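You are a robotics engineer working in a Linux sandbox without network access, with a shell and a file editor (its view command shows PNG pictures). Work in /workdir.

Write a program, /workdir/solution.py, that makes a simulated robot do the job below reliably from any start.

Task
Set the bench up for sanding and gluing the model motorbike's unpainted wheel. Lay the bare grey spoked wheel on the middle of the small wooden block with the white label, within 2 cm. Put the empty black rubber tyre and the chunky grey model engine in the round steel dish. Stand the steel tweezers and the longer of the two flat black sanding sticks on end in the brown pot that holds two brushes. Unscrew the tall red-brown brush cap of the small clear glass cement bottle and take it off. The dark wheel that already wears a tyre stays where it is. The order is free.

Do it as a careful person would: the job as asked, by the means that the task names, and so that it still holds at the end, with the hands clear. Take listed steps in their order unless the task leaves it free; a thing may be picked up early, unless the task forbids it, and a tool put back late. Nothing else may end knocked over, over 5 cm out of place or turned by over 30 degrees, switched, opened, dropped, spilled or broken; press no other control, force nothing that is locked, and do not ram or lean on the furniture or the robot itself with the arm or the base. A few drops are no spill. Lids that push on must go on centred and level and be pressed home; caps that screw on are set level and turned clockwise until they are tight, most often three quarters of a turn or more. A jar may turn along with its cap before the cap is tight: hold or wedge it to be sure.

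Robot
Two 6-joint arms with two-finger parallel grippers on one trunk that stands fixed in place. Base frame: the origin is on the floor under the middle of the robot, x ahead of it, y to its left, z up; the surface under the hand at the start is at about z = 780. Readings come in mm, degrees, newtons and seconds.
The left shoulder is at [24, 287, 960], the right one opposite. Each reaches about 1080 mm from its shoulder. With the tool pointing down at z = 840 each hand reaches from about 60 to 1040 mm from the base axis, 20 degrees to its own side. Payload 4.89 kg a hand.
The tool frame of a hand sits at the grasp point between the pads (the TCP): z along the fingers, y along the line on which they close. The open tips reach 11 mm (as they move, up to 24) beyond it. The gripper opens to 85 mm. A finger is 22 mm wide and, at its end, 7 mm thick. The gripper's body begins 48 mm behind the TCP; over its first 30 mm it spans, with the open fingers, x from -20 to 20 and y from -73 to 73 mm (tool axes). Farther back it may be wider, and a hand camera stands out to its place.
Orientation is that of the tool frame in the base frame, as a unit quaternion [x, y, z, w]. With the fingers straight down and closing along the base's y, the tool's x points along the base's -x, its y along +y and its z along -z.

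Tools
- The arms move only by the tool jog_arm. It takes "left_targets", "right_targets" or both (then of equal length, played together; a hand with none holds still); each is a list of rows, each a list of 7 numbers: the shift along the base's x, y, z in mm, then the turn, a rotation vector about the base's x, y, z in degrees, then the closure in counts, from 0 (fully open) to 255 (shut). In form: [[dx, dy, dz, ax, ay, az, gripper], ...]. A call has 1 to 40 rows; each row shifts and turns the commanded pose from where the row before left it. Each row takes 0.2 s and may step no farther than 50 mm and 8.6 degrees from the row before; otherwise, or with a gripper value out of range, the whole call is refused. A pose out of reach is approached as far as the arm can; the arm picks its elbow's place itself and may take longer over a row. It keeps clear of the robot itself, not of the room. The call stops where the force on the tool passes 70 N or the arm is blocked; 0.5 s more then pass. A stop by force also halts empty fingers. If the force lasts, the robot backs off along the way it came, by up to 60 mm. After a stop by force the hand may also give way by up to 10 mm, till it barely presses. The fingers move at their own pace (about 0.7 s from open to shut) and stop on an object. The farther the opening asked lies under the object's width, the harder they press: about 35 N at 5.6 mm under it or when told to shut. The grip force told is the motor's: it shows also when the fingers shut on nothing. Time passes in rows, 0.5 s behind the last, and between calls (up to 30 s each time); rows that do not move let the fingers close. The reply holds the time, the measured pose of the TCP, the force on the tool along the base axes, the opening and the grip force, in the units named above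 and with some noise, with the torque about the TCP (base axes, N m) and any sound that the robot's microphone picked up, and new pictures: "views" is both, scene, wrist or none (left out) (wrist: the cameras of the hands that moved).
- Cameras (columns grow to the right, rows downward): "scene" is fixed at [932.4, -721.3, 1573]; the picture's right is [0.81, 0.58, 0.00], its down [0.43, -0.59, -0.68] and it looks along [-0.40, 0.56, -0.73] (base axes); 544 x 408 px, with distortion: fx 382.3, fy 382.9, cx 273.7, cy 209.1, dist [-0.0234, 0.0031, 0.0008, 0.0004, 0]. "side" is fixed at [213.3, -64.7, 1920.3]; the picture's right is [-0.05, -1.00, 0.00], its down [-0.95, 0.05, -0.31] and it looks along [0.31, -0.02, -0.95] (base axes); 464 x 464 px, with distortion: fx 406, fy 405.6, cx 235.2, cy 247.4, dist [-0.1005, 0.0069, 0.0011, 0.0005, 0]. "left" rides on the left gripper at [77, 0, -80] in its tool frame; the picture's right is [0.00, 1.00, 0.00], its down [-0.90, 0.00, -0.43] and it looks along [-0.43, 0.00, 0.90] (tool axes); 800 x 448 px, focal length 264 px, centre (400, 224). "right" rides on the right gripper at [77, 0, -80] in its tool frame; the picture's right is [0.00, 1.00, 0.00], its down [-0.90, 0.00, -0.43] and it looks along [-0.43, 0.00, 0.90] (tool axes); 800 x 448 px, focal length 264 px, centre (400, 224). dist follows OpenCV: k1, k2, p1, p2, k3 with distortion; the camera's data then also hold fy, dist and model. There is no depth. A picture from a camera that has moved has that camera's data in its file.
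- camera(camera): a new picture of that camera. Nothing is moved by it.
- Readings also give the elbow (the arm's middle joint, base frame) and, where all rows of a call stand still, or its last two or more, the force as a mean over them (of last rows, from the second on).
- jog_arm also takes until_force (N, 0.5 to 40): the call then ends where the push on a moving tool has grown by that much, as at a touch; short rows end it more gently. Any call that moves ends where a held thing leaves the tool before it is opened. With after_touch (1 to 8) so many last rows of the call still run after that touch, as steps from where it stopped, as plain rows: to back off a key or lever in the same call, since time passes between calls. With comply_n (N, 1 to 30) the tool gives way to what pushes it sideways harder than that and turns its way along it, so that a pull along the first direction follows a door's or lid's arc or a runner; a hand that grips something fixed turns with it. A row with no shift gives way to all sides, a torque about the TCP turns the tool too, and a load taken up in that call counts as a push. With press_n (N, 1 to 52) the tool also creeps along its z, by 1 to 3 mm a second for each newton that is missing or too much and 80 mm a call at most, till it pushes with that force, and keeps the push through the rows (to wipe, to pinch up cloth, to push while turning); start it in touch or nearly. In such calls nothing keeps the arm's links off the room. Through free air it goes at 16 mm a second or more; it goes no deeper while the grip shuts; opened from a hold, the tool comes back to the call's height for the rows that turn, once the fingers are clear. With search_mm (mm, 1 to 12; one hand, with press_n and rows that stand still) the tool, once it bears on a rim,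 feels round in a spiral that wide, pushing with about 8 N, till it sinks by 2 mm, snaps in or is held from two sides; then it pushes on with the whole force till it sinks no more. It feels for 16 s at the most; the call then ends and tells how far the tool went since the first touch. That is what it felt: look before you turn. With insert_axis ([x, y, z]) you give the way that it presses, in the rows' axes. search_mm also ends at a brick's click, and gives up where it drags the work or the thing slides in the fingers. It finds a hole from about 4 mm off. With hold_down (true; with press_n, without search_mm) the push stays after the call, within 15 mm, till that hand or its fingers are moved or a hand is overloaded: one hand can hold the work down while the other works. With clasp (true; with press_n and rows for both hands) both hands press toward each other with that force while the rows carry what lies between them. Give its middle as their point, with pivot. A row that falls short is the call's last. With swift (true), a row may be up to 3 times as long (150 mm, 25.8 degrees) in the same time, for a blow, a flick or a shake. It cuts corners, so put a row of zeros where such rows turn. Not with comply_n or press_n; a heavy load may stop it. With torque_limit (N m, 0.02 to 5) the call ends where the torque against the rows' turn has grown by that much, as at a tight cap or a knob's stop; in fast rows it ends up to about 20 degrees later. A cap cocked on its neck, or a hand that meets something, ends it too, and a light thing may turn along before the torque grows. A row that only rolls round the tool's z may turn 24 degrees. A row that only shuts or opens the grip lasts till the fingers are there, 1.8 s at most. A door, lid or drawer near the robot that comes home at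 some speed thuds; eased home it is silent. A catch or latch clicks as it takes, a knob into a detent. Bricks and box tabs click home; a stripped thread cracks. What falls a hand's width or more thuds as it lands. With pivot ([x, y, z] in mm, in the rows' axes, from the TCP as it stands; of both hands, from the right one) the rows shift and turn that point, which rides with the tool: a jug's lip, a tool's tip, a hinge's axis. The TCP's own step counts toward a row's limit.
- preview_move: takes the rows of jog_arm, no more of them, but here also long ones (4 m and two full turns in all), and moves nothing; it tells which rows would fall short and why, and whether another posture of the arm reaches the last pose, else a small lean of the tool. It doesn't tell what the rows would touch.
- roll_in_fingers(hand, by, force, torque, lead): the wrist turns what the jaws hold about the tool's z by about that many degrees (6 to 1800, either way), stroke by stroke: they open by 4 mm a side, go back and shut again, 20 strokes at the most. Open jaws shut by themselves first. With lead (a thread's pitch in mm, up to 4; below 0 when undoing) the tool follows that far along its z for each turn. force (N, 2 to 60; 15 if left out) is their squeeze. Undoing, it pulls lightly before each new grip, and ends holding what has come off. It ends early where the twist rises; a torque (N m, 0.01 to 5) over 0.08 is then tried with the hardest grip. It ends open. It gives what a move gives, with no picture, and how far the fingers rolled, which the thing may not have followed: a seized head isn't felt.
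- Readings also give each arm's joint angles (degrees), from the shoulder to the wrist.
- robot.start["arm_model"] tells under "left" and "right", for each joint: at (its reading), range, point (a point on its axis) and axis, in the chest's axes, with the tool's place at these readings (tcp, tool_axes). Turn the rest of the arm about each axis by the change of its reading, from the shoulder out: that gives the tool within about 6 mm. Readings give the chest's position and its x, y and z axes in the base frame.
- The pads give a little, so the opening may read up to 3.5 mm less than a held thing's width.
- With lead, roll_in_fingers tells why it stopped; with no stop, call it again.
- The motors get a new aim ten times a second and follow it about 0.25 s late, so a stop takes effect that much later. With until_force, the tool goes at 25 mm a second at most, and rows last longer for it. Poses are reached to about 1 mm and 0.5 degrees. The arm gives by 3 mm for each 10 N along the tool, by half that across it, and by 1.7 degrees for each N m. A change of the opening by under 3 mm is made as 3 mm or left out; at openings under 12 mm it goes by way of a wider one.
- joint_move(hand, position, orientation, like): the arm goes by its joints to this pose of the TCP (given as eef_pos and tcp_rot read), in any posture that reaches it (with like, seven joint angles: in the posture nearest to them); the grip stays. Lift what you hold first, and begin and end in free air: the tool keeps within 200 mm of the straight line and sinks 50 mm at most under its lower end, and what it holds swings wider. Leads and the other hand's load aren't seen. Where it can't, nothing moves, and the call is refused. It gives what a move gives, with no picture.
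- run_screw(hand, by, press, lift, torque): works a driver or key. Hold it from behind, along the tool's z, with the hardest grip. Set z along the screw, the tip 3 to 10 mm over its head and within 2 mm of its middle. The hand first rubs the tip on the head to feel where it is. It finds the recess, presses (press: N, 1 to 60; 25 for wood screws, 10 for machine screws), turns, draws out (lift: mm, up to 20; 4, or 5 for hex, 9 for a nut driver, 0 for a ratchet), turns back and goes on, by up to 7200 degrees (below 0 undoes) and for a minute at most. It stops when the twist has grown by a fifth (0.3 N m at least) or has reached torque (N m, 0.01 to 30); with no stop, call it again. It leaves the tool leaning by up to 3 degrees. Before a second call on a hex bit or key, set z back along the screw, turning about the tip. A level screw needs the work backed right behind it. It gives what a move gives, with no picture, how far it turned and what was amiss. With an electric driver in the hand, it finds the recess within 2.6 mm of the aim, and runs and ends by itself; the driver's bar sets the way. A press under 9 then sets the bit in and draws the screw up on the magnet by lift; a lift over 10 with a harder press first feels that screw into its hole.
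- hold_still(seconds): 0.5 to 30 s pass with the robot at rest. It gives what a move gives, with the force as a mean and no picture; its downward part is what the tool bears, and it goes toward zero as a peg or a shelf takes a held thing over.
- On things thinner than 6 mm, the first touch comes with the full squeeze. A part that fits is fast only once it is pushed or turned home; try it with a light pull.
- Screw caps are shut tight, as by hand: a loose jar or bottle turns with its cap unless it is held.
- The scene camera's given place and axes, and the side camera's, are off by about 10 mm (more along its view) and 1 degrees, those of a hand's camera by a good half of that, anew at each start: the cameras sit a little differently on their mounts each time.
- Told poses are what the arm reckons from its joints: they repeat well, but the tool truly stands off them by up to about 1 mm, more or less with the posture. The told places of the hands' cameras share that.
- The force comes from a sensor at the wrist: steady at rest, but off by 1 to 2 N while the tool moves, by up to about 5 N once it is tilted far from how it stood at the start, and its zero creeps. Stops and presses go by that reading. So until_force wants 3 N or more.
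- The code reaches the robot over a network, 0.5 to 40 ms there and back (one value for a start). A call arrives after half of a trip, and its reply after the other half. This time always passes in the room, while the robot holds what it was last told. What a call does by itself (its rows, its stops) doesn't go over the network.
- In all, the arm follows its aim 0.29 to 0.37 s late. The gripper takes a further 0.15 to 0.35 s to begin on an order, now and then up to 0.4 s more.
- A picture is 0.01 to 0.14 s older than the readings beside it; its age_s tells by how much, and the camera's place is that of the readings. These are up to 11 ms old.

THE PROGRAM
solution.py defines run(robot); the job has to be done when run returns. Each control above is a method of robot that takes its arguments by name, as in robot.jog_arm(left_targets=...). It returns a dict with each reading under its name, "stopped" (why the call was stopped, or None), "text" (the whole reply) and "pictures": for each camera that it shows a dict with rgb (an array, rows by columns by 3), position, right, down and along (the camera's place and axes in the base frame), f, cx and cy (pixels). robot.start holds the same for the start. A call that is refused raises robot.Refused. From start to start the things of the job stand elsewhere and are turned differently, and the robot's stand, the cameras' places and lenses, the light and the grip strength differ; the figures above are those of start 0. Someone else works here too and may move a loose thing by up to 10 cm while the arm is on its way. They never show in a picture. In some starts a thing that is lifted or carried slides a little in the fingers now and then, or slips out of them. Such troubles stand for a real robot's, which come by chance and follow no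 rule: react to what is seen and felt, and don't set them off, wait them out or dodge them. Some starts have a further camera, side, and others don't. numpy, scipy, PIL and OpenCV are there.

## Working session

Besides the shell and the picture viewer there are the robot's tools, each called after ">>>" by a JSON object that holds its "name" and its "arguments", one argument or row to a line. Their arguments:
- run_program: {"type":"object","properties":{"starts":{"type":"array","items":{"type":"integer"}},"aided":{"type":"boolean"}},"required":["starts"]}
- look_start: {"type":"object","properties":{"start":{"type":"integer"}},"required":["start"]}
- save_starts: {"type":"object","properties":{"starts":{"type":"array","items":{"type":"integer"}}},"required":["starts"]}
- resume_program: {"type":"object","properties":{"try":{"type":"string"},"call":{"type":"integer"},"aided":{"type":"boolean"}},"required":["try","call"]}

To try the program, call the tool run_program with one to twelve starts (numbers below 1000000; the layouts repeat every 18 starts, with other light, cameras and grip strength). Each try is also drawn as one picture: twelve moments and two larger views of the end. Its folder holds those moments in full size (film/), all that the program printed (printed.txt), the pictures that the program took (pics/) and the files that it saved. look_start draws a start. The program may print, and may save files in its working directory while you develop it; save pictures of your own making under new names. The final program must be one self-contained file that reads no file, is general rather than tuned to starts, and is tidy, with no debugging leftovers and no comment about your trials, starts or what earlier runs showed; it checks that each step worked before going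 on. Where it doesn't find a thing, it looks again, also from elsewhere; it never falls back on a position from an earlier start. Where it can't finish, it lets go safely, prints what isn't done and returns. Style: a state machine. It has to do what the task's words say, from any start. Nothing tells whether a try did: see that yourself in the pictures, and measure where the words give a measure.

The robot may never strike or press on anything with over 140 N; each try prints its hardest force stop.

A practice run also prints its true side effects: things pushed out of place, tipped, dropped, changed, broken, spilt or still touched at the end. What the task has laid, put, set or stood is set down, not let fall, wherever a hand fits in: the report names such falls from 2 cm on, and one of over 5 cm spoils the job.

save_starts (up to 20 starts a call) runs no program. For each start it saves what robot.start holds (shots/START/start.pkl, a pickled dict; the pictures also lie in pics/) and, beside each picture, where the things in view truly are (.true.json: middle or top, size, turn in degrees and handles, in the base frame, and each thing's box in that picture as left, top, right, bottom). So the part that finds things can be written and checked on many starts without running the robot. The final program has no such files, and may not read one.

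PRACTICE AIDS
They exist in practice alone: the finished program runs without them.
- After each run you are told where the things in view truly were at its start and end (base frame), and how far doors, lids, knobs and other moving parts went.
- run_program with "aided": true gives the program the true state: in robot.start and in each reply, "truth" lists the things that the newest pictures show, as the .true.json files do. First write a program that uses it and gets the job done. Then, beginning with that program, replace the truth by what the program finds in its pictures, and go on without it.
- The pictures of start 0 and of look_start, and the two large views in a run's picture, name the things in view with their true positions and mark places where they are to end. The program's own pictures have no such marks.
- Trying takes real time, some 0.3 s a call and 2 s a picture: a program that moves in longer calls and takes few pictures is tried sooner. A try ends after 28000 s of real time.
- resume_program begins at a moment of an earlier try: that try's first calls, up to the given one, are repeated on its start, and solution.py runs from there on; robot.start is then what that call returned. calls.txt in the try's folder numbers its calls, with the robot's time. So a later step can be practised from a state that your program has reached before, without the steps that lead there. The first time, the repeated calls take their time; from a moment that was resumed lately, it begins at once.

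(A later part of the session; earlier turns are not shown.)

```bash
cd /workdir; cat src/20_view.py src/25_find.py
```

```text
# ---------------------------------------------------------------------------- pictures

WIDEST_SLANT = 1.28     # tangent of the widest angle from the vertical at which a view is used


@dataclass
class Grid:
    """A level raster over the bench: rows run along x, columns along y."""
    x: float
    y: float
    rows: int
    cols: int
    cell: float = 1.0

    @classmethod
    def around(cls, centre, half, cell=1.0):
        count = int(2 * half / cell) + 1
        return cls(centre[0] - half, centre[1] - half, count, count, cell)

    def crop(self, centre, half):
        """The part of the grid near a place, and the cells that it takes up."""
        ends = (np.asarray(centre)[:2] + [[-half], [half]] - [self.x, self.y]) / self.cell
        (top, left), (bottom, right) = np.clip(ends, 0, [self.rows, self.cols]).astype(int).tolist()
        return Grid(*self.place(top, left), bottom - top, right - left, self.cell), np.s_[top:bottom, left:right]

    def holds(self, place):
        return 0 <= place[0] - self.x < self.rows * self.cell and 0 <= place[1] - self.y < self.cols * self.cell

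    def place(self, row, col):
        return np.stack([self.x + np.asarray(row) * self.cell, self.y + np.asarray(col) * self.cell], -1)

    def points(self):
        return self.place(*np.mgrid[:self.rows, :self.cols])

    def sample(self, image, points):
        """Values of a raster at places on the bench."""
        points = np.asarray(points, float)
        index = [(points[..., 0] - self.x) / self.cell, (points[..., 1] - self.y) / self.cell]
        if image.ndim == 3:
            return np.stack([self.sample(image[..., k], points) for k in range(image.shape[2])], -1)
        return ndimage.map_coordinates(image, np.reshape(index, (2, -1)), order=1, mode="nearest").reshape(points.shape[:-1])


def finger_hulls(opening):
    """Corner points, in the tool frame, of the convex parts of the hand that its camera sees."""
    half, tip = opening / 2, tip_reach(opening)
    pad = [(11, half, tip), (11, half + 8, tip), (11, half + 13, tip - 12), (11, half, tip - 38), (11, half + 13, tip - 38)]
    link = [(15, half - 3, tip - 38), (15, half + 14, tip - 38), (15, half + 32, tip - 45), (20, 66, -75),
            (20, 60, -92), (20, 4, -75), (20, half - 8, tip - 48)]
    palm = [(20, 0, -47), (20, 20, -47), (20, 40, -70), (20, 0, -90)]
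    return [np.array([(a * x, side * y, z) for x, y, z in part for a in (-1, 1)]) for part in (pad, link, palm) for side in (-1, 1)]


def tones(rgb):
    """Lightness and two hues on a log scale, in units of the faintest step per mm that counts as an edge."""
    red, green, blue = cv2.split(np.log(cv2.GaussianBlur(np.float32(rgb), (0, 0), 0.6) + 15))
    hues = [cv2.GaussianBlur(hue, (0, 0), 1.0) for hue in (red - green, 0.7 * (green - blue))]
    return cv2.merge([(red + green + blue) / 3, *hues]) / 0.04


def ink(rgb):
    """How each tone stands out from the commonest one around it."""
    usual = cv2.medianBlur(np.ascontiguousarray(rgb[2::4, 2::4], np.uint8), 21)
    return tones(rgb) - cv2.resize(tones(usual), rgb.shape[1::-1])


def grain(tone):
    """The fine pattern of lightness and hue, evened out in strength."""
    band = (tone - cv2.GaussianBlur(tone, (0, 0), 4))[..., :2]
    return band / np.sqrt(cv2.GaussianBlur(np.sum(band * band, 2), (0, 0), 4) + 1)[..., None]


def edge_field(tone):
    """Clearness and direction of the edges in a picture, as the two components of the doubled angle."""
    dx, dy = (cv2.Sobel(tone, -1, *order, scale=1 / 8) for order in ((1, 0), (0, 1)))
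    xx, yy, xy = (cv2.GaussianBlur(cv2.transform(p, np.ones((1, 3))), (0, 0), 0.8) for p in (dx * dx, dy * dy, dx * dy))
    return cv2.merge([xx - yy, 2 * xy]) / (0.6 * (xx + yy + cv2.GaussianBlur(xx + yy, (0, 0), 3)) + 1)[..., None]


def pick(image, pixels):
    """Values of an image at a two-dimensional array of pixel places."""
    return cv2.remap(image, pixels.astype(np.float32), None, cv2.INTER_LINEAR)


class View:
    """A hand camera's picture, with the camera's pose and the pixels that the robot itself does not hide."""

    def __init__(self, picture, hand, hulls, balls, mount=None):
        self.hand, self.hulls, self.balls = hand, hulls, balls
        self.rgb = np.asarray(picture["rgb"], np.uint8)
        self.focal = picture["f"]
        self.centre = np.array([picture["cx"], picture["cy"]]) - 0.5
        self.told_eye = np.array(picture["position"], float)
        self.told_axes = Rotation.from_matrix(np.array([picture[k] for k in ("right", "down", "along")]).T).as_matrix()
        self.remount(np.zeros(6) if mount is None else mount)
        self.mask_robot(margin=45 if mount is None else 13)
        self.tone = tones(self.rgb)
        self.edges = edge_field(self.tone)

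    def remount(self, mount):
        """Corrects the told pose by how the camera really sits: a rotation vector and a shift in its own axes."""
        self.axes = self.told_axes @ Rotation.from_rotvec(mount[:3], degrees=True).as_matrix()
        self.eye = self.told_eye + self.told_axes @ mount[3:]

    def mask_robot(self, margin):
        height, width = self.rgb.shape[:2]
        rays = self.rays(np.stack(np.meshgrid(np.arange(2, width, 4), np.arange(2, height, 4)), -1))
        offset = self.balls[:, :3] - self.eye
        tangent = np.sqrt(np.maximum(np.sum(offset ** 2, 1) - self.balls[:, 3] ** 2, 1))
        hidden = cv2.resize((rays @ offset.T > tangent).any(-1).astype(np.uint8), (width, height), interpolation=cv2.INTER_NEAREST)
        for hull in self.hulls:
            corners = np.clip(self.project(hull), -5000, 5000).astype(np.int32)
            cv2.fillConvexPoly(hidden, cv2.convexHull(corners), 1)
        self.free = 1 - cv2.dilate(hidden, np.ones((margin, margin), np.uint8)).astype(np.float32)
        self.free[[0, 1, -2, -1]] = self.free[:, [0, 1, -2, -1]] = 0

    def project(self, points):
        local = (np.asarray(points, float) - self.eye) @ self.axes
        return local[..., :2] / np.maximum(local[..., 2:], 1.0) * self.focal + self.centre

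    def rays(self, pixels):
        flat = (np.asarray(pixels, float) - self.centre) / self.focal
        rays = np.concatenate([flat, np.ones_like(flat[..., :1])], -1) @ self.axes.T
        return rays / np.linalg.norm(rays, axis=-1, keepdims=True)

    def facing(self, points):
        """1 for points straight under the camera, falling to 0 where the slant is too great to judge them."""
        offset = np.asarray(points, float) - self.eye
        return np.maximum(1 - (offset[..., 0] ** 2 + offset[..., 1] ** 2) / (WIDEST_SLANT * offset[..., 2]) ** 2, 0)

    def flatten(self, image, grid, z):
        """An image of this view as seen from straight above, true to scale for things at height z."""
        lens = np.array([[self.focal, 0, self.centre[0]], [0, self.focal, self.centre[1]], [0, 0, 1]])
        plane = np.array([[0, grid.cell, grid.x - self.eye[0]], [grid.cell, 0, grid.y - self.eye[1]], [0, 0, z - self.eye[2]]])
        return cv2.warpPerspective(image, lens @ self.axes.T @ plane, (grid.cols, grid.rows),
                                   flags=cv2.INTER_LINEAR | cv2.WARP_INVERSE_MAP)

    def weight(self, grid, z):
        """How well this view sees each cell at height z: 1 from straight above, 0 if hidden or too slanted."""
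        xs = grid.x + grid.cell * np.arange(grid.rows, dtype=np.float32)[:, None] - np.float32(self.eye[0])
        ys = grid.y + grid.cell * np.arange(grid.cols, dtype=np.float32)[None] - np.float32(self.eye[1])
        slant = (xs ** 2 + ys ** 2) / np.float32(((self.eye[2] - z) * WIDEST_SLANT) ** 2)
        return np.maximum(1 - slant, 0) * (self.flatten(self.free, grid, z) > 0.99)


def shared_spots(views):
    """Spots of the bench that two views share, as rows: the two views, the ray of each in its own axes, the height."""
    sift = cv2.SIFT_create(3000, contrastThreshold=0.015)
    spots = []
    for view in views:
        grid = Grid.around(view.eye[:2] + 100 * view.axes[:2, 2], 400)
        colour = view.flatten(np.float32(view.rgb), grid, MAT)
        seen = cv2.erode((view.weight(grid, MAT) > 0).astype(np.uint8), np.ones((9, 9), np.uint8))
        keys, codes = sift.detectAndCompute(colour.mean(2).astype(np.uint8), seen)
        places = np.array([[*grid.place(k.pt[1], k.pt[0]), MAT] for k in keys]).reshape(-1, 3)
        red, _, blue = grid.sample(cv2.blur(colour, (9, 9)), places).T
        spots.append((places, view.rays(view.project(places)) @ view.axes, codes, np.where(red > 1.5 * blue, BENCH, MAT)))
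    rows = []
    for (i, a), (j, b) in itertools.combinations(enumerate(spots), 2):
        if min(len(a[0]), len(b[0])) < 10:
            continue
        near = (np.linalg.norm(a[0][:, None, :2] - b[0][None, :, :2], axis=2) < 40).astype(np.uint8)
        matches = [m[0] for m in cv2.BFMatcher().knnMatch(a[2], b[2], 2, mask=near)
                   if len(m) == 2 and m[0].distance < 0.6 * m[1].distance]
        if len(matches) > 8:
            rows += [[i, j, *a[1][m.queryIdx], *b[1][m.trainIdx], a[3][m.queryIdx]] for m in matches]
    return np.array(rows).reshape(-1, 9)


def adjust(views, mount, doubt):
    """Corrects the views' poses so that their rays to shared spots meet on the bench.

    All share one mount, within doubt of the given one; each may be off a little on its own as well.
    Returns the mount, or None if the views do not agree."""
    rows = shared_spots(views)
    if len(rows) < 40:
        return None
    first, second, level = rows[:, 0].astype(int), rows[:, 1].astype(int), rows[:, 8]
    told_axes, told_eyes = np.array([v.told_axes for v in views]), np.array([v.told_eye for v in views])

    def mounts(unknown):
        return mount + unknown[:6] * np.repeat(doubt, 3) + unknown[6:].reshape(-1, 6) * np.repeat([0.06, 0.5], 3)

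    def misses(unknown):
        """Pixels by which the second view misses each spot: across and along the line of its unknown height."""
        each = mounts(unknown)
        axes = told_axes @ Rotation.from_rotvec(each[:, :3], degrees=True).as_matrix()
        eyes = told_eyes + np.einsum("nij,nj->ni", told_axes, each[:, 3:])
        ray = np.einsum("nij,nj->ni", axes[first], rows[:, 2:5])
        pixels = []
        for z in (level, level + 1):
            spot = eyes[first] + ray * ((z - eyes[first, 2]) / ray[:, 2])[:, None]
            local = np.einsum("nji,nj->ni", axes[second], spot - eyes[second])
            pixels.append((local[:, :2] / local[:, 2:] - rows[:, 5:7] / rows[:, 7:8]) * views[0].focal)
        miss, drift = pixels[0], pixels[1] - pixels[0]
        rate = np.linalg.norm(drift, axis=1) + 1e-9
        return (miss[:, 0] * drift[:, 1] - miss[:, 1] * drift[:, 0]) / rate, np.sum(miss * drift, 1) / rate / (1 + 3 * rate)

    def costs(unknown, tolerance):
        miss = np.concatenate(misses(unknown)) / tolerance
        return np.concatenate([np.sign(miss) * np.sqrt(np.log1p(miss ** 2)), unknown])

    unknown = np.zeros(6 + 6 * len(views))
    for tolerance in (3.0, 0.5):
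        unknown = least_squares(costs, unknown, args=(tolerance,), max_nfev=12).x
    if np.sum(np.hypot(*misses(unknown)) < 1) < max(60, len(rows) / 5):
        return None
    for view, each in zip(views, mounts(unknown)):
        view.remount(each)
    return mount + unknown[:6] * np.repeat(doubt, 3)


# ---------------------------------------------------------------------------- finding things

LIGHTER, REDDER, YELLOWER = (0.2, 0, 0), (0, 0.15, -0.2), (0, -0.15, 0.4)      # weights on the three tones


@dataclass
class Mark:
    """A part of a thing's looks, as pairs of points in its own frame, with z from its foot.

    Without a cue it is an edge, and each second point lies just along it from the first.
    With a cue, each first point shows more of that tone than the second.
    If it is thin, each first point differs in that tone alike from the second and from the second's mirror image."""
    first: np.ndarray
    second: np.ndarray
    cue: tuple = None
    thin: bool = False


def ring(radius, z, parts=4):
    """A level circle in parts, running anticlockwise."""
    angles = np.linspace(0, 360, parts * max(int(radius / 2.5), 4), endpoint=False)
    return [Mark(radius * heading(a) + [0, 0, z], radius * heading(a) + heading(a + 90) + [0, 0, z]) for a in np.split(angles, parts)]


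def edge(start, end, parts=1):
    """A straight edge in parts."""
    along = np.subtract(end, start)
    length = np.linalg.norm(along)
    count = parts * int(np.ceil(length / 3 / parts))
    points = start + along * ((np.arange(count) + 0.5) / count)[:, None]
    return [Mark(p, p + along / length) for p in np.split(points, parts)]


def frame(x, y, z, parts=(1, 1)):
    """The four edges of a level rectangle between two values of x and two of y, running anticlockwise."""
    corners = [(x[0], y[0], z), (x[1], y[0], z), (x[1], y[1], z), (x[0], y[1], z)]
    return [mark for k in range(4) for mark in edge(corners[k], corners[(k + 1) % 4], parts[k % 2])]


def step(cue, edges, more, less):
    """Differences of tone across edges, between two places given as (to the right of the edge, above it)."""
    def beside(mark, right, up):
        return mark.first + right * np.cross(mark.second - mark.first, [0, 0, 1]) + [0, 0, up]
    return [Mark(beside(mark, *more), beside(mark, *less), cue) for mark in edges]


def wires(cue, edges, beside):
    """Thin lines along edges, darker or lighter than what lies a little to both sides of them."""
    return [replace(mark, thin=True) for mark in step(cue, edges, (0, 0), (beside, 0))]


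def in_room(poses, points):
    """Points of a thing's own frame in the room, for each of its poses (x, y, z, turn)."""
    poses = np.asarray(poses, float)[..., None, :]
    ahead = heading(poses[..., 3])
    x, y, z = np.asarray(points, float).T
    return poses[..., :3] + np.stack([x * ahead[..., 0] - y * ahead[..., 1], x * ahead[..., 1] + y * ahead[..., 0], z + ahead[..., 2]], -1)


class Shape:
    """What a kind of thing looks like from above, and the room it takes.

    body: upright cylinders (x, y, radius, height) that hold it;
    outline: the marks that are searched for; turns: the turns in which they are tried;
    detail: further marks, which tell how a round outline is turned;
    blank: marks that the thing must not show; least: the score from which it counts as seen;
    fade: how much less it may score in poor light or on clutter."""

    def __init__(self, name, body, outline, turns=(0,), detail=(), blank=(), least=0.45, fade=0.05):
        self.name, self.outline, self.blank, self.turns = name, outline, blank, turns
        self.least, self.faint = least, least - fade
        self.body = np.array(body, float)
        self.height = self.body[0, 3]
        self.turnable = len(turns) > 1 or bool(detail)
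        marks = [*outline, *detail, *blank]
        sizes = np.array([len(mark.first) for mark in marks])
        self.wanted = len(outline) + len(detail)
        self.first, self.second = np.vstack([m.first for m in marks]), np.vstack([m.second for m in marks])
        self.cues = np.repeat([m.cue or (0, 0, 0) for m in marks], sizes, 0)
        self.thin = np.repeat([m.thin for m in marks], sizes)
        self.means = np.repeat(np.eye(len(marks)) / sizes, sizes, 0)


def flanks(*corners):
    """The two long edges of a bar, in parts between its corners on the left."""
    left = np.array(corners, float)
    right = left * [1, -1, 1]
    return [mark for k in range(len(left) - 1) for mark in edge(right[k], right[k + 1]) + edge(left[k + 1], left[k])]


def sides(length, widths, z, cuts):
    """The flanks of a level bar whose half width changes evenly, in parts between cuts along it."""
    return flanks(*[(x, np.interp(x, [-length / 2, length / 2], widths), z) for x in cuts])


def leaning_tyre(angle):
    """The tyre with one side on the ground and the other propped up."""
    def tip(points):
        return Rotation.from_rotvec([0, -angle, 0], degrees=True).apply(points - [0, 0, 6.5]) + [0, 0, 6 + 26 * np.sin(np.radians(angle))]
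    return Shape("tyre", TYRE.body, [Mark(tip(mark.first), tip(mark.second)) for mark in TYRE.outline if not mark.cue],
                 turns=range(0, 360, 20), least=0.33)


WHEEL = Shape("wheel", [(0, 0, 28, 15)],
              ring(27.8, 8) + ring(20, 12) + step(LIGHTER, ring(20, 12), (4, 0), (-4, -4)),
              blank=step(YELLOWER, ring(3, 13, 1), (0, 0), (21, 0)) + step(LIGHTER, ring(3, 13, 1), (0, 0), (21, 0)), least=0.46)
TYRE = Shape("tyre", [(0, 0, 31, 13)],
             ring(31.1, 7) + ring(21.2, 12) + step(LIGHTER, ring(25, 11), (-18, -11), (0, 0))
             + step(LIGHTER, ring(27, 10, 2), (8, -5), (0, 0)), blank=ring(4.5, 13, 1), least=0.5)
ENGINE = Shape("engine", [(2, -2, 19, 26), (-19, 3, 15, 24)], ring(13, 21.5) + ring(5, 21.5, 1),
               detail=edge((-15, 11, 20), (-18, -10, 20)) + edge((-20, 11, 20), (-23, -10, 20)) + edge((15.5, 8, 16), (15.5, -20, 16))
               + step(LIGHTER, edge((-13.5, 8, 21), (-15, -2, 21)), (-5, 0), (0, 0))
               + step(LIGHTER, edge((-13.5, 8, 21), (-15, -2, 21)), (4.5, 0), (0, 0))
               + step(LIGHTER, edge((14.5, 4, 19), (14.5, -8, 19)), (5, 2), (0, 0))
               + step(LIGHTER, edge((-24, 11, 17), (-24, 1, 17)), (-16, 4), (0, 0)))
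TWEEZERS = Shape("tweezers", [(x, 0, 8, 8) for x in range(-48, 49, 12)],
                 sides(104, (0.6, 6.3), 5.5, (-52, -42, -10, 20, 42, 51))
                 + step(LIGHTER, sides(104, (0.6, 6.3), 5, (-52, -42, 0, 42)), (14, -4), (0, 0)), turns=range(0, 360, 3),
                 blank=sides(104, (0.6, 6.8), 5, (55, 66)) + edge((-66, 0, 6), (-55, 0, 6)) + edge((30, 0, 5), (55, 0, 5))
                 + step(LIGHTER, edge((-64, 0, 4), (-55, 0, 4)), (10, 0), (0, 0)) + step(LIGHTER, edge((-55, 0, 4), (-64, 0, 4)), (10, 0), (0, 0)),
                 least=0.5, fade=0.11)
FLAT_TWEEZERS = Shape("tweezers", TWEEZERS.body,
                      flanks((-51, 3.2, 2), (-40, 3.5, 3), (-15, 4.1, 5.5), (10, 4.6, 8), (25, 3.9, 9.4), (38, 2.3, 10.6), (48, 0.9, 11.6))
                      + edge((-52, 2, 2), (-52, -2, 2)) + edge((4, 2, 7.4), (4, -2, 7.4)) + edge((14, 2, 8.4), (14, -2, 8.4)),
                      turns=range(0, 360, 3),
                      blank=flanks((-66, 3, 2), (-56, 3, 2)) + flanks((46, 4.6, 11), (62, 4.6, 11)) + edge((-45, 0, 2.5), (-12, 0, 5.8)), least=0.4)
STICK = Shape("sanding stick", [(x, 0, 12, 4) for x in range(-56, 57, 14)],
              sides(134, (10.8, 10.8), 4.5, (-66, -54, -18, 18, 54, 66))
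              + edge((67, -9, 4), (67, 9, 4)) + edge((-67, 9, 4), (-67, -9, 4))
              + step(LIGHTER, edge((50, -9.5, 4), (66, -8, 4), 2), (0, 0), (-9, 0)) + step(LIGHTER, edge((62, -6, 4), (62, -10, 4)), (0, 0), (35, 0))
              + step(LIGHTER, sides(134, (10.8, 10.8), 4, (-60, 45)), (7, -2), (-5, 0)), turns=range(0, 360, 3),
              blank=sides(134, (10.8, 10.8), 4, (70, 82)) + sides(134, (10.8, 10.8), 4, (-82, -70)) + edge((-50, 0, 4), (50, 0, 4)),
              least=0.37, fade=0.1)
BOTTLE = Shape("cement bottle", [(0, 0, 21, 59)], ring(12, 57) + step(REDDER, ring(12, 57), (-5, 0), (7, 0)))
BLOCK = Shape("wooden block", [(x, y, 33, 17) for x in (-24, 24) for y in (-44, 0, 44)],
              frame((-49.5, 49.5), (-69.5, 69.5), 15) + frame((-35, 35), (-65, -37), 15), turns=range(0, 360, 3), least=0.5)
DISH = Shape("steel dish", [(0, 0, 56, 42)], ring(54.5, 41.5, 8), least=0.4)
POT = Shape("brush pot", [(0, 0, 41, 86), (35, 0, 22, 108), (56, 0, 20, 129)], ring(36.5, 84) + ring(39.5, 84),
            detail=edge((8, 11, 55), (56, 11, 115)) + edge((8, -11, 55), (56, -11, 115)), least=0.29)
SHAPES = (WHEEL, TYRE, ENGINE, TWEEZERS, STICK, BOTTLE, BLOCK, DISH, POT)
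FALLEN = {TWEEZERS: [FLAT_TWEEZERS]}        # how things look once they have been knocked over


@dataclass
class Spot:
    """Where a thing is: the middle of its foot, its turn, and how well the pictures bear that out."""
    at: np.ndarray
    turn: float
    score: float = 0.0
    look: Shape = None          # the shape that was matched
    close: bool = False         # whether it has just been looked at closely

    @property
    def pose(self):
        return np.array([*self.at, self.turn])

    def point(self, x, y, z):
        return in_room(self.pose, [[x, y, z]])[0]

    def distance(self, place):
        return float(np.linalg.norm(self.at[:2] - place[:2]))


def edge_along(view, first, second):
    """How plainly a view shows edges that run from some of its pixels to others (-1 to 1)."""
    du, dv = np.moveaxis(second - first, -1, 0)
    edges = pick(view.edges, first)
    return (edges[..., 0] * (dv * dv - du * du) - edges[..., 1] * 2 * du * dv) / (du * du + dv * dv + 1e-9)


def showing(views, shape, poses):
    """For each pose of a shape and each of its marks: how plainly the views show it (-1 to 1), and how much they see of it."""
    poses = np.atleast_2d(poses)
    points, partners = in_room(poses, shape.first), in_room(poses, shape.second)
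    total = seen = 0
    for view in views:
        first, second = view.project(points), view.project(partners)
        tone = pick(view.tone, first)
        across = np.tanh(np.sum((tone - pick(view.tone, second)) * shape.cues, -1))
        if shape.thin.any():
            across *= np.where(shape.thin, np.tanh(np.sum((tone - pick(view.tone, 2 * first - second)) * shape.cues, -1)), 1)
        weight = pick(view.free, first) * pick(view.free, second) * view.facing(poses[:, :3])[:, None]
        total, seen = total + np.where(shape.cues.any(1), across, edge_along(view, first, second)) * weight, seen + weight
    return (total @ shape.means) / (seen @ shape.means + 0.1), seen @ shape.means


def match(views, shape, poses):
    """How well the views bear out each pose of a shape; a mark that is missing weighs more than one that is plain."""
    wanted, unwanted = np.hsplit(showing(views, shape, poses)[0], [shape.wanted])
    return wanted.mean(1) - 0.5 * wanted.std(1) - 0.3 * np.sum(np.maximum(unwanted, 0) ** 2, 1)


def fit(views, shape, spot, heights, sizes=(2.0, 1.0, 0.4)):
    """The best match near a spot, with its foot between two heights."""
    views = [v for v in views if v.facing(spot.at) > 0]
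    if not views:
        return Spot(spot.at, spot.turn, 0.0, shape)
    pose = spot.pose
    for size in sizes:
        if shape.turnable and len(shape.turns) == 1 and size > 0.5:
            tries = pose + np.arange(0, 360, 6)[:, None] * [0, 0, 0, 1]
            pose = tries[np.argmax(match(views, shape, tries))]
        ways = [[*heading(pose[3]), 0], [*heading(pose[3] + 90), 0], [0, 0, 1.5, 0], [0, 0, 0, shape.turnable * 0.8]]
        moves = size * np.vstack([np.zeros(4), *[k * np.array(ways) for k in (-1, 1, -2.5, 2.5)]])
        for _ in range(6):
            tries = pose + moves
            tries[:, 2] = np.clip(tries[:, 2], *heights)
            best = np.argmax(match(views, shape, tries))
            pose = tries[best]
            if best == 0:
                break
    return Spot(pose[:3], wrap(pose[3]), float(match(views, shape, pose)[0]), shape)


def shuffle(views, shape, spot):
    """The best of many poses around a spot, and end for end: an oblong thing also matches on the wrong edges."""
    if len(shape.turns) == 1:
        return spot
    tries = np.array([[*spot.point(x, y, 0), spot.turn + turn + flip] for x, y, turn, flip
                      in itertools.product((-5, 0, 5), np.arange(-4.5, 5, 1.5), np.arange(-6, 7, 1.5), (0, 180))])
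    pose = tries[np.argmax(match([view for view in views if view.facing(spot.at) > 0] or views, shape, tries))]
    return Spot(pose[:3], pose[3])


def best_first(spots):
    return sorted(spots, key=lambda spot: -spot.score)


def layer_of(z):
    return 4 * round(z / 4)


class Scan:
    """Views laid over one another on a grid, height by height."""

    def __init__(self, views, grid):
        self.views, self.grid, self.layers = views, grid, {}

    @cached_property
    def inks(self):
        return {view: ink(view.rgb) for view in self.views}

    def covers(self, z):
        """For each view that sees some of the grid at a height: the view, that part, its cells and their weights."""
        for view in self.views:
            part, cells = self.grid.crop(view.eye, WIDEST_SLANT * (view.eye[2] - z))
            if part.rows > 8 and part.cols > 8:
                yield view, part, cells, cv2.erode(view.weight(part, z), np.ones((3, 3), np.uint8))[..., None]

    def heights(self):
        """For each cell the height at which the views' grain agrees best; NaN where fewer than three see it."""
        levels, costs = np.arange(BENCH - 2, BENCH + 49, 2.5), []
        grains, fewest = {view: grain(view.tone) for view in self.views}, np.inf
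        for z in levels:
            sums = np.zeros((self.grid.rows, self.grid.cols, 4), np.float32)
            for view, part, cells, weight in self.covers(z):
                flat = view.flatten(grains[view], part, z)
                sums[cells] += np.dstack([np.ones_like(weight), flat[..., 0] ** 2 + flat[..., 1] ** 2, flat]) * (weight > 0)
            count, power, first, second = cv2.split(sums)
            agreement = (first ** 2 + second ** 2 - power) / np.maximum(count * (count - 1), 1)
            cost = np.where(count > 2, 0.7 * power / np.maximum(count, 1) - agreement, 0)
            costs.append(cv2.GaussianBlur(cost, (0, 0), 3.2 / self.grid.cell) + 0.05 * (z > MAT + 3))
            fewest = np.minimum(fewest, count) if z < BENCH + 35 else fewest
        return np.where(fewest > 2, ndimage.median_filter(levels[np.argmin(costs, 0)], 5), np.nan)

    def layer(self, z):
        """What the views agree on at a height: the two components of the edges, and how each tone stands out."""
        if z not in self.layers:
            total = np.zeros((self.grid.rows, self.grid.cols, 5), np.float32)
            weights = np.full_like(total[..., :1], 0.15)
            for view, part, cells, weight in self.covers(z):
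                total[cells] += np.dstack([edge_field(view.flatten(view.tone, part, z)), view.flatten(self.inks[view], part, z)]) * weight
                weights[cells] += weight
            mean = total / weights
            mean[..., :2] -= 0.7 * cv2.GaussianBlur(mean[..., :2], (0, 0), 6 / self.grid.cell)
            self.layers[z] = mean
        return self.layers[z]

    def litter(self):
        """The cells in which something stands out from the surface by its colour, however flat it is."""
        return np.linalg.norm(cv2.GaussianBlur(self.layer(layer_of(MAT + 1))[..., 2:], (0, 0), 1.2 / self.grid.cell), axis=-1) > 6.5

    def search(self, shape, foot, count):
        """The places where the outline of a shape fits best, found by correlation."""
        size = (self.grid.rows, self.grid.cols)
        best, turns = np.full((2, *size), -1.0, np.float32)
        marks = [(mark, 1.0) for mark in shape.outline] + [(mark, -0.7) for mark in shape.blank]
        spectra = {}
        for turn in shape.turns:
            kernels = {}
            for mark, sign in marks:
                first, second = (in_room([0, 0, 0, turn], p)[:, :2] for p in (mark.first, mark.second))
                dv, du = (second - first).T
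                terms = [(mark.cue, first, 0.5), (mark.cue, second, -0.5)] if mark.cue else [(0, first, dv * dv - du * du), (1, first, -2 * du * dv)]
                for kind, points, weights in terms:
                    kernel = kernels.setdefault((layer_of(foot + mark.first[0, 2]), kind), np.zeros(size, np.float32))
                    np.add.at(kernel, tuple(-np.round(points / self.grid.cell).astype(int).T), sign * weights / len(points))
            for z, kind in kernels.keys() - spectra.keys():
                layer = self.layer(z)
                spectra[z, kind] = fft.rfft2(layer[..., kind] if kind in (0, 1) else np.tanh(layer[..., 2:] @ np.float32(kind)))
            score = fft.irfft2(sum(spectra[key] * fft.rfft2(kernel) for key, kernel in kernels.items()), size)
            turns[score > best] = turn
            best = np.maximum(best, score)
        rows, cols = np.nonzero(best == ndimage.maximum_filter(best, int(20 / self.grid.cell)))
        order = np.argsort(-best[rows, cols])[:count]
        return [Spot(np.array([*self.grid.place(r, c), foot]), float(turns[r, c])) for r, c in zip(rows[order], cols[order])]

    def find(self, shape, foot, leeway, count):
        """The likeliest spots of a thing whose foot is near a height, the best first."""
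        views, heights = self.views, (foot - leeway, foot + leeway)
        rough = best_first(fit(views, shape, spot, heights, (2.0,)) for spot in self.search(shape, foot, 5 * count))
        return best_first(fit(views, shape, shuffle(views, shape, spot), heights) for spot in rough[:count])
```

```bash
cd /workdir; cat src/30_rig.py src/40_bench.py
```

```text
# ---------------------------------------------------------------------------- moving

# Room that the arms keep out of, as boxes (low corner, high corner).
FIXTURES = np.array([
    [[900, -2000, 1190], [2000, 2000, 2000]],       # the shelf
    [[1120, -2000, 0], [2000, 2000, 2000]],         # the wall
    [[-200, -50, 0], [50, 50, 2000]],               # the robot's mast
    [[-200, -600, 0], [175, 600, 800]],             # the robot's mounting plate
], float)
LAMP_CORNER = np.array([690.0, 420.0, 1175.0])      # until it is seen, the lamp may hang anywhere beyond this
LAMP_RADIUS = 85.0
CLEAR = 6.0             # the margin that is kept on the way
BENCH_GRID = Grid(120.0, -700.0, 201, 281, 5.0)


class Setback(Exception):
    """A step did not work; the state machine decides what follows."""


class NoWay(Setback):
    """A pose can't be reached; nothing has moved."""


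class Moved(Setback):
    """A thing is not where it was seen a moment ago."""


class Lost(Moved):
    """A thing is nowhere near where it was expected."""

    def __init__(self, shape):
        super().__init__(f"the {shape.name} is not to be seen")
        self.shape = shape


class Relief:
    """How high things stand on the bench, for keeping hands and loads clear of them."""

    def __init__(self, height):
        self.height, self.cache = height, {}

    def gap(self, centres, radii):
        """Height of each ball above the lowest place where it could rest."""
        gaps = np.empty(centres.shape[:-1])
        sizes = np.ceil(radii / 5) * 5
        for size in np.unique(sizes):
            if size not in self.cache:
                span = np.arange(-size, size + 1, BENCH_GRID.cell)
                depth = size ** 2 - span[:, None] ** 2 - span ** 2
                self.cache[size] = ndimage.grey_dilation(self.height, footprint=depth >= 0, structure=np.sqrt(np.abs(depth)))
            part = centres[..., sizes == size, :]
            gaps[..., sizes == size] = part[..., 2] - BENCH_GRID.sample(self.cache[size], part) + size - radii[sizes == size]
        return gaps


class Rig:
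    """The robot: checked routes, moves, readings and pictures."""

    def __init__(self, robot):
        self.robot, self.reply = robot, robot.start
        self.left, self.right = Arm("left", robot.start), Arm("right", robot.start)
        self.mounts = {}
        self.lamp = LAMP_CORNER
        self.relief = Relief(np.full((BENCH_GRID.rows, BENCH_GRID.cols), BENCH + 135))

    def other(self, arm):
        return self.left if arm is self.right else self.right

    def reading(self, arm, name):
        return np.array(self.reply[f"{arm.name}_{name}"], float)

    def gaps(self, arm, poses, opening=None, other_pose=None, other_opening=None):
        """Three margins for each pose: of the arm to its joint limits, the room, itself and the other arm;
        of the hand to the things on the bench; and of the fingers and their load to these."""
        slack, centres, radii = arm.posture(poses, opening)
        outside = np.maximum(FIXTURES[:, 0] - centres[:, :, None], centres[:, :, None] - FIXTURES[:, 1])
        room = np.minimum(np.linalg.norm(np.maximum(outside, 0), axis=-1).min(-1),
                          np.linalg.norm(np.maximum(self.lamp - centres, 0), axis=-1) - LAMP_RADIUS) - radii
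        own = np.linalg.norm(centres[:, :-16, None] - centres[:, None, -13:], axis=-1) - radii[:-16, None] - radii[-13:]
        own[:, :13] -= 16       # the robot keeps its gripper this much farther from its forearm
        other = self.other(arm)
        _, balls, sizes = other.posture(other.pose if other_pose is None else other_pose, other_opening)
        apart = np.linalg.norm(centres[:, :, None] - balls[0], axis=-1) - radii[:, None] - sizes
        apart[:, :4, :4] = np.inf
        apart[:, :, -5:] -= 35  # and its arm this much farther from the other upper arm
        floor = self.relief.gap(centres[:, :-5], radii[:-5])
        tips = np.r_[:4, len(hand_balls(0)) + np.arange(len(arm.load))]
        return np.array([np.min([slack, room.min(1) + 5, own.min((1, 2)), apart.min((1, 2)), floor[:, -11:].min(1) - 8], 0),
                         np.delete(floor, tips, 1).min(1), floor[:, tips].min(1)])

    def routes(self, arm, start, goal):
        """Clear ways (up, across, down) between two poses as lists of corner poses, the straightest and lowest first."""
        ends, lifts = (start, np.array(goal, float)), np.arange(0, 300, 10)
        columns = [self.gaps(arm, [raised(end, by) for by in lifts])[0] for end in ends]
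        margin = min(CLEAR, columns[0][0] - 1, columns[1][0] - 1)
        ceilings = [end[2] + lifts[np.cumprod(column >= margin).sum() - 1] for end, column in zip(ends, columns)]
        detours = [None] + [(x, y * arm.inward) for x, y in ((560, -150), (480, 50), (620, -350), (680, 0))]
        for detour, level in itertools.product(detours if columns[1][0] > 0 else [], (0, 10, 20, 35, 50, 75, 110, 150, 200, 260)):
            level += min(end[2] for end in ends)
            corners = [raised(end, np.clip(level, end[2], ceiling) - end[2]) for end, ceiling in zip(ends, ceilings)] + [ends[1]]
            if detour:
                middle = (corners[0] + corners[1]) / 2
                corners.insert(1, np.array([*detour, max(level, middle[2]), middle[3], 0.0]))
            legs = [between(a, b, 15, 6) for a, b in zip([start] + corners, corners)]
            gaps = self.gaps(arm, np.vstack(legs))
            if gaps[0].min() >= margin and gaps[1:, len(legs[0]) - 1:-len(legs[-1])].min() >= CLEAR:
                yield corners

    def above(self, arm, pose, least=0.0):
        """The lowest pose over the given one at which the hand and its load are clear of the bench."""
        poses = np.array([raised(pose, by) for by in np.arange(least, 200, 5)])
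        return poses[np.argmax(self.gaps(arm, poses)[1:].min(0) >= CLEAR)]

    @staticmethod
    def rows(arm, poses):
        """The rows that take a hand through poses, as an argument of jog_arm."""
        closure = int(round(255 * (1 - arm.opening / FULL_OPEN)))
        places, axes = np.vstack([arm.pose, poses])[:, :3], np.concatenate([[arm.axes], tool_axes(poses)])
        turns = Rotation.from_matrix(axes[1:] @ axes[:-1].transpose(0, 2, 1)).as_rotvec(degrees=True)
        return {arm.name + "_targets": [[*row, closure] for row in np.hstack([np.diff(places, axis=0), turns]).round(4).tolist()]}

    def follow(self, arm, poses, opening=None, **options):
        """Plays one row for each pose. Returns why the move stopped, or None."""
        arm.opening = arm.opening if opening is None else float(np.clip(opening, 0, FULL_OPEN))
        for first in range(0, len(poses), 40):
            part = np.array(poses[first:first + 40], float)
            self.reply = self.robot.jog_arm(**self.rows(arm, part), **options)
            arm.pose, arm.axes = part[-1], tool_axes(part[-1])
            if self.reply["stopped"] or np.linalg.norm(self.reading(arm, "eef_pos") - arm.pose[:3]) > 12 or "out of reach" in self.reply["text"]:
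                arm.adopt(self.reply)
                return self.reply["stopped"] or "the arm fell short"
        return None

    def move(self, arm, corners, step=45.0):
        """Moves through corner poses and insists on arriving."""
        corners = [arm.pose] + list(corners)
        poses = []
        for a, b in zip(corners, corners[1:]):
            if np.abs(b - a).max() > 0.01:
                leg = between(a, b, step)
                poses += [*leg, b] if len(leg) > 1 else [b]
        why = self.follow(arm, poses + [corners[-1]])
        if why:
            raise Setback(f"the {arm.name} hand was stopped: {why}")

    def travel(self, arm, goal):
        """Goes to a pose by the first clear way that the robot itself expects to manage."""
        by_rest = (out + back for back in itertools.islice(self.routes(arm, arm.rest, goal), 3)
                   for out in itertools.islice(self.routes(arm, arm.pose, arm.rest), 3))
        for corners in itertools.chain(itertools.islice(self.routes(arm, arm.pose, goal), 15), by_rest):
            poses = np.vstack([between(a, b, 120, 25) for a, b in zip([arm.pose] + corners, corners)])
            if "fall short" not in self.robot.preview_move(**self.rows(arm, poses[:40]))["text"]:
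                return self.move(arm, corners, 30.0 if len(arm.load) else 45.0)
        raise NoWay(f"there is no clear way for the {arm.name} hand")

    def rise(self, arm):
        """Takes a hand straight up until it is clear of the bench."""
        self.move(arm, [self.above(arm, arm.pose)], 15)

    def park(self, arm):
        """Takes a hand out to its own side, clear of the work."""
        if np.abs(arm.pose - arm.rest).max() > 5:
            self.travel(arm, arm.rest)

    def feel(self, arm, goal, force=4.0):
        """Creeps towards a pose until something resists. Returns the distance left, or None if nothing did."""
        why = self.follow(arm, [*between(arm.pose, goal, 4.0), goal], until_force=force)
        if why and "as was asked" not in why:
            raise Setback(f"the {arm.name} hand was stopped: {why}")
        return float(np.linalg.norm(arm.pose[:3] - goal[:3])) if why else None

    def grip(self, arm, opening):
        """Drives the fingers and returns the opening that they come to."""
        self.follow(arm, [arm.pose], opening)
        return float(self.reading(arm, "opening"))

    def gripping(self, arm, widths):
        """Whether the fingers press on something between two widths."""
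        return widths[0] <= self.reading(arm, "opening") <= widths[1] and self.reading(arm, "grip_force") > 2.5

    def holding(self, arm, widths):
        """Whether a hand that has lifted a thing still has it."""
        return len(arm.load) > 0 and self.gripping(arm, widths)

    def let_go(self, arm, wider, back=45.0):
        """Opens the fingers and draws them back."""
        self.grip(arm, self.reading(arm, "opening") + wider)
        arm.load = NO_LOAD
        self.move(arm, [drawn_back(arm.pose, back)], 10)

    def put_down(self, arm):
        """Lowers what a hand holds until it rests on whatever is under it, and lets it go."""
        self.feel(arm, raised(arm.pose, BENCH - arm.pose[2]), 3.5)
        self.let_go(arm, 12)

    def look(self, arm):
        picture = self.robot.camera(camera=arm.name)["pictures"][arm.name]
        pose, opening = arm.measured(self.reply), float(self.reading(arm, "opening"))
        hulls = [pose[:3] + hull @ tool_axes(pose).T for hull in finger_hulls(opening)]
        balls = []
        for each in (arm, self.other(arm)):
            _, centres, radii = each.posture(each.pose)
            balls.append(np.column_stack([centres[0], radii * 1.15]))
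        return View(picture, arm.name, hulls, np.vstack([balls[0][len(hand_balls(0)):], balls[1]]), self.mounts.get(arm.name))


# ---------------------------------------------------------------------------- knowing the bench

# Poses of the left hand from which the bench is surveyed; the right hand mirrors them.
SURVEY = np.array([(470, 350, 1020, 20, -20), (340, 170, 1020, -20, -15), (480, 60, 1020, -40, 0), (540, 280, 1020, -90, -25),
                   (640, 220, 1020, -90, -25), (740, 210, 1010, -115, -25), (800, 130, 985, -80, -10), (640, 120, 1000, -60, -20),
                   (770, 20, 980, -15, 10), (730, 110, 990, 35, -5), (800, 60, 985, 80, -10), (560, 180, 1000, 50, 0)], float)
LAMP_SURVEY = np.array([(640, 120, 1090, 30, 85), (600, 220, 1100, 30, 85), (480, 300, 1090, 30, 85)], float)
SURVEY_GRID = Grid(200.0, -600.0, 450, 600, 2.0)
MOST_LOOKS = 14         # close looks after which the search for a thing starts afresh
UNSEEN = BENCH + 60     # how high things are taken to stand where no picture tells
BLOCK_TOP, DISH_FLOOR, POT_FLOOR = 16.0, 14.0, 9.0                      # heights over their feet
LEDGES = {BLOCK: (BLOCK_TOP,), DISH: (DISH_FLOOR, 41.0), POT: (85.0,)}  # on which a stray thing may come to lie


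def find_lamp(views):
    """The middle of the lamp's head, just behind the brightest patch that all views agree on; or None."""
    places = np.moveaxis(np.mgrid[600:1000:6, 340:800:6, 1100:1240:6], 0, -1).astype(float)
    glow = []
    for view in views:
        light = view.rgb.mean(2)
        stand_out = (cv2.GaussianBlur(light, (0, 0), 10) - cv2.GaussianBlur(light, (0, 0), 35)) * view.free
        glow.append(pick(stand_out, view.project(places).reshape(len(places), -1, 2)).reshape(places.shape[:-1]))
    glow = np.min(glow, 0)
    return places[glow > 0.85 * glow.max()].mean(0) + [-12, 15, 15] if glow.max() > 25 else None


class Bench:
    """Where the things are, and the looking that finds it out."""

    def __init__(self, rig):
        self.rig = rig
        self.heights = np.full((BENCH_GRID.rows, BENCH_GRID.cols), UNSEEN)
        self.leads = {shape: [] for shape in SHAPES}    # places where a thing may be
        self.spots = {}                                 # where each thing was last seen
        self.doubted = {}                               # where a glance last failed to confirm a thing
        self.handled = set()                            # things that have been touched, and so may have fallen
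        self.sought = set()                             # things that have not been plain to see
        self.origins = {}                               # where each thing was first lifted from
        self.first_views, self.cover = [], None         # the bench as it was found, and how well each cell was seen
        self.placed = {}                                # for each cargo that has been set down, the side of its goal
        self.scan = None                                # the latest close look
        self.twist = 0.0                                # the turn of the hand that close looks prefer

    @staticmethod
    def under(place, radius):
        return np.linalg.norm(BENCH_GRID.points() - place[:2], axis=-1) < radius

    def footprint(self, shape):
        """The cells under a thing and just around it."""
        return np.any([self.under(self.spots[shape].point(x, y, 0), radius + 7) for x, y, radius, _ in shape.body], 0)

    def shape_relief(self, without=None, leeway=0.0):
        """Gives the rig the measured heights, less some leeway, with the known things on them, less one that is to be taken."""
        height = np.maximum(self.heights - leeway, np.minimum(self.heights, MAT))
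        if without:
            cells = self.footprint(without)
            height[cells] = np.minimum(height[cells], self.spots[without].at[2])
        cylinders = [(spot.point(x, y, top), radius + 1) for shape, spot in self.spots.items() if shape is not without
                     for x, y, radius, top in shape.body]
        for cargo, side in self.placed.items():
            out, radius, top = cargo.heap
            cylinders.append((self.spots[cargo.goal].at + out * heading(side) + [0, 0, top], radius))
        for top, radius in cylinders:
            cells = self.under(top, radius)
            height[cells] = np.maximum(height[cells], top[2])
        self.rig.relief = Relief(height)

    def remove(self, shape):
        """Forgets a thing's place once it has been lifted from there."""
        cells, place = self.footprint(shape), self.spots.pop(shape).at
        self.heights[cells] = np.minimum(self.heights[cells], place[2])
        self.leads[shape] = []
        self.origins.setdefault(shape, place)
        self.shape_relief()

    def measure(self, scan):
        measured = scan.heights()
        top = ndimage.maximum_filter(np.where(scan.litter(), np.fmax(measured, MAT) + 2.5, np.nan_to_num(measured)), 2)
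        seen = np.pad(ndimage.binary_erosion(~np.isnan(measured), iterations=3)[1:-1, 1:-1], 1)
        known = scan.grid.sample(seen.astype(float), BENCH_GRID.points()) > 0.99
        self.heights[known] = scan.grid.sample(top, BENCH_GRID.points())[known]

    def credit(self, shape, spot):
        """The score of a sighting. Once a thing has been lifted, what lay elsewhere from the start is something else."""
        score = spot.score + shape.least - spot.look.least
        if shape not in self.origins or spot.distance(self.origins[shape]) < 60:
            return score
        before = fit(self.first_views, spot.look, spot, spot.at[2] + np.array([-1, 1]), (1.0, 0.4)).score
        return score - max(before - 0.15, 0) if BENCH_GRID.sample(self.cover, spot.at) > 0.8 else 0.0

    def sightings(self, scan, shape):
        """The likeliest spots of a thing in a scan, the best first. One that has been handled may lie on others."""
        found = scan.find(shape, MAT - 1, 4, 8)
        if shape in self.handled:
            fallen = FALLEN.get(shape, [])
            found += [spot for look in fallen for spot in scan.find(look, MAT - 1, 4, 4)]
            found += [spot for look in [shape, *fallen] for spot in scan.find(look, MAT + 8, 5, 2)]
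            for goal, ledges in LEDGES.items():
                foot = self.spots[goal].at
                near = Scan(scan.views, Grid.around(foot, 143.5, 1.5))
                for ledge, look in itertools.product(ledges if scan.grid.holds(foot) else [], fallen or [shape]):
                    found += [spot for spot in near.find(look, foot[2] + ledge, 4, 2) if spot.distance(foot) < 70]
        return best_first(replace(spot, score=self.credit(shape, spot)) for spot in found)

    def views_from(self, arm, poses):
        """Pictures from those of some poses that a hand can get to."""
        views = []
        self.rig.park(self.rig.other(arm))
        for pose in poses:
            with suppress(NoWay):
                self.rig.travel(arm, pose)
                views.append(self.rig.look(arm))
        return views

    def survey_with(self, arm, aside):
        """Views of one side of the bench. They also tell how the camera sits, and more are taken till they agree."""
        views = []
        for shift in aside + np.array([0, -30, 30]):
            views += self.views_from(arm, (SURVEY + [0, shift, 0, shift / 2, 0]) * [1, -arm.inward, 1, -arm.inward, 1])
            mount = adjust(views, np.zeros(6), (1, 6))
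            if mount is not None:
                self.rig.mounts.setdefault(arm.name, mount)
                for view in views:
                    view.mask_robot(13)
                break
        return views

    def survey(self, shapes, aside=0.0):
        """Looks over the whole bench with both hands, and notes where the given things may be."""
        rig = self.rig
        views = self.survey_with(rig.left, aside)
        if rig.lamp is LAMP_CORNER:
            upward = self.views_from(rig.left, LAMP_SURVEY)
            lamp = find_lamp(upward) if len(upward) > 1 else None
            rig.lamp = LAMP_CORNER if lamp is None else lamp
        scan = Scan(views + self.survey_with(rig.right, aside), SURVEY_GRID)
        self.measure(scan)
        if not self.first_views:
            self.first_views, self.cover = scan.views, sum(view.weight(BENCH_GRID, MAT) for view in scan.views)
        for shape in shapes:
            self.leads[shape] = self.sightings(scan, shape)
            if shape not in self.handled:
                self.spots[shape] = self.leads[shape][0]
        self.shape_relief()

    def search(self, shape, aside):
        """Surveys the bench anew for a lost thing. From now on a faint sighting will do, if there is no better one."""
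        glimpses = self.glimpsed(shape)
        self.survey([shape], aside)
        self.leads[shape] += [replace(spot, close=False) for spot in glimpses]
        self.sought.add(shape)

    def glimpsed(self, shape):
        """The places where a close look has shown something faintly like a thing."""
        return [lead for lead in self.leads[shape] if lead.close and lead.score >= shape.faint]

    def viewpoints(self, point):
        """A hand, and four poses around a point from which it sees the point well; the best choices first."""
        rig = self.rig
        first, second = sorted((rig.left, rig.right), key=lambda arm: np.linalg.norm(arm.pose[:2] - point[:2]) - 2000 * len(arm.load))
        bother = {first: 0, second: 200 if len(first.load) else 22}
        options = itertools.product(bother, (190, 230, 160, 280), (0, -15, 15, -30, -42), range(-180, 181, 20))
        for arm, height, tilt, turn in sorted(options, key=lambda o: bother[o[0]] + abs(o[1] - 190) / 2 + abs(o[2]) + abs(o[3] - self.twist) / 5):
            yaw, back = bearing(point[:2] - arm.base[:2]) + turn, height * np.tan(np.radians(tilt + 13))
            eyes = [point + [0, 0, height] - heading(yaw) * (back + a) + heading(yaw + 90) * b for a, b in ((50, 0), (0, 70), (-50, 0), (0, -70))]
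            poses = np.array([pose_with(eye, CAMERA_IN_TOOL, yaw, tilt) for eye in eyes])
            if rig.gaps(arm, poses, other_pose=rig.other(arm).rest).min() > CLEAR + 2:
                yield arm, poses

    def inspect(self, point):
        """Looks closely at a point from all sides, and tells whether that could be done."""
        for arm, poses in itertools.islice(self.viewpoints(point), 3):
            views = self.views_from(arm, poses)
            if len(views) > 2:
                self.scan = Scan(views, Grid.around(point, 161.5, 1.5))
                self.measure(self.scan)
                self.shape_relief()
                return True
        return False

    def explore(self, place):
        """Looks closely at the ground around a place, wherever no picture has told its height yet."""
        wanted = self.under(place, 150)
        for _ in range(3):
            wanted &= self.heights == UNSEEN
            if wanted.sum() < 40:
                return
            urgency = ndimage.gaussian_filter(wanted / (1 + np.linalg.norm(BENCH_GRID.points() - place[:2], axis=-1)), 4)
            point = np.r_[BENCH_GRID.place(*np.unravel_index(np.argmax(urgency), urgency.shape)), MAT]
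            wanted &= ~self.under(point, 50)
            self.inspect(point)

    def suspect(self, shape, place):
        """Notes that a thing was near a place, but may have been moved or have rolled away from it."""
        place = np.array([*place[:2], MAT])
        around = [Spot(place + 130 * heading(angle), 0.0, shape.least) for angle in range(0, 360, 90)]
        others = [Spot(lead.at, lead.turn, min(lead.score, shape.least - 0.01)) for lead in self.leads[shape] if lead.distance(place) > 140]
        self.leads[shape] = [Spot(place, 0.0, 1.0), *around, *others]

    def locate(self, shape):
        """Follows up the leads of a thing until one that has been seen closely beats all others."""
        least, visited = shape.faint if shape in self.sought else shape.least, []
        while True:
            leads = best_first(lead for lead in self.leads[shape] if BENCH_GRID.sample(self.cover, lead.at) > 0.5)
            seen = [lead for lead in leads if lead.close]
            hints = [lead for lead in leads if not lead.close and lead.score >= shape.least - 0.15
                     and len(visited) < MOST_LOOKS and all(lead.distance(place) > 60 for place in visited)]
            self.leads[shape] = seen + hints
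            if seen and seen[0].score >= max(least, hints[0].score + 0.06 if hints else 0):
                self.spots[shape] = seen[0]
                self.shape_relief()
                return seen[0]
            if not hints:
                raise Lost(shape)
            visited.append(hints[0].at)
            if self.inspect(hints[0].point(0, 0, shape.height * 0.8)):
                self.note(shape, hints[0].at)

    def note(self, shape, centre):
        """Takes what the latest close look shows of a thing in place of the leads near its centre."""
        found = self.sightings(self.scan, shape)
        for spot in found:
            spot.close = spot.distance(centre) < 60
        kept = [lead for lead in self.leads[shape] if lead.distance(centre) > 90 or lead.close]
        self.leads[shape] = kept + [spot for spot in found if spot.score >= shape.faint - 0.03]

    def confirm(self, arm, shape, hover):
        """Takes a hand to where it sees a thing from near a hover pose, and insists that the thing has stayed put."""
        rig, spot = self.rig, self.spots[shape]
        look = spot.look
        point, yaw, tilt = spot.point(0, 0, shape.height), hover[3], np.clip(hover[4], -35, 20)
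        eye = point + 115 * ([0, 0, 1] - heading(yaw) * np.tan(np.radians(min(tilt + 22, 25))))
        sights = [rig.above(arm, pose) for pose in (pose_with(eye, CAMERA_IN_TOOL, yaw, tilt), raised(hover, 30), hover)]
        rig.travel(arm, sights[np.argmax(rig.gaps(arm, sights)[0] > 2)])
        view = rig.look(arm)
        seen = fit([view], look, spot, spot.at[2] + np.array([-1.5, 1.5]), (0.5, 0.4))
        plain, visible = (values[0, :look.wanted] for values in showing([view], look, seen.pose))
        stayed = seen.distance(spot.at) < 6.5 and plain.sum() / (np.sum(visible / (visible + 0.1)) + 0.5) > look.least - 0.05
        found_again = shape in self.doubted and self.doubted[shape].distance(spot.at) < 4
        if not stayed and not found_again:
            self.doubted[shape] = spot
            self.suspect(shape, spot.at)
            raise Moved(f"the {shape.name} is no longer where it was")

    def has_arrived(self, cargo):
        """Tells from the latest close look, which was of its goal, whether a thing is in its place."""
        seen, goal = self.sightings(self.scan, cargo.shape)[0], self.spots[cargo.goal]
        if cargo.in_place(seen, goal, self.scan.views):
            return True
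        self.suspect(cargo.shape, (seen if seen.score > cargo.shape.least else goal).at)
        self.placed.pop(cargo, None)
        return False

    def revisit(self, shape):
        """Looks closely at a thing once more."""
        self.suspect(shape, self.spots[shape].at)
        return self.locate(shape)
```

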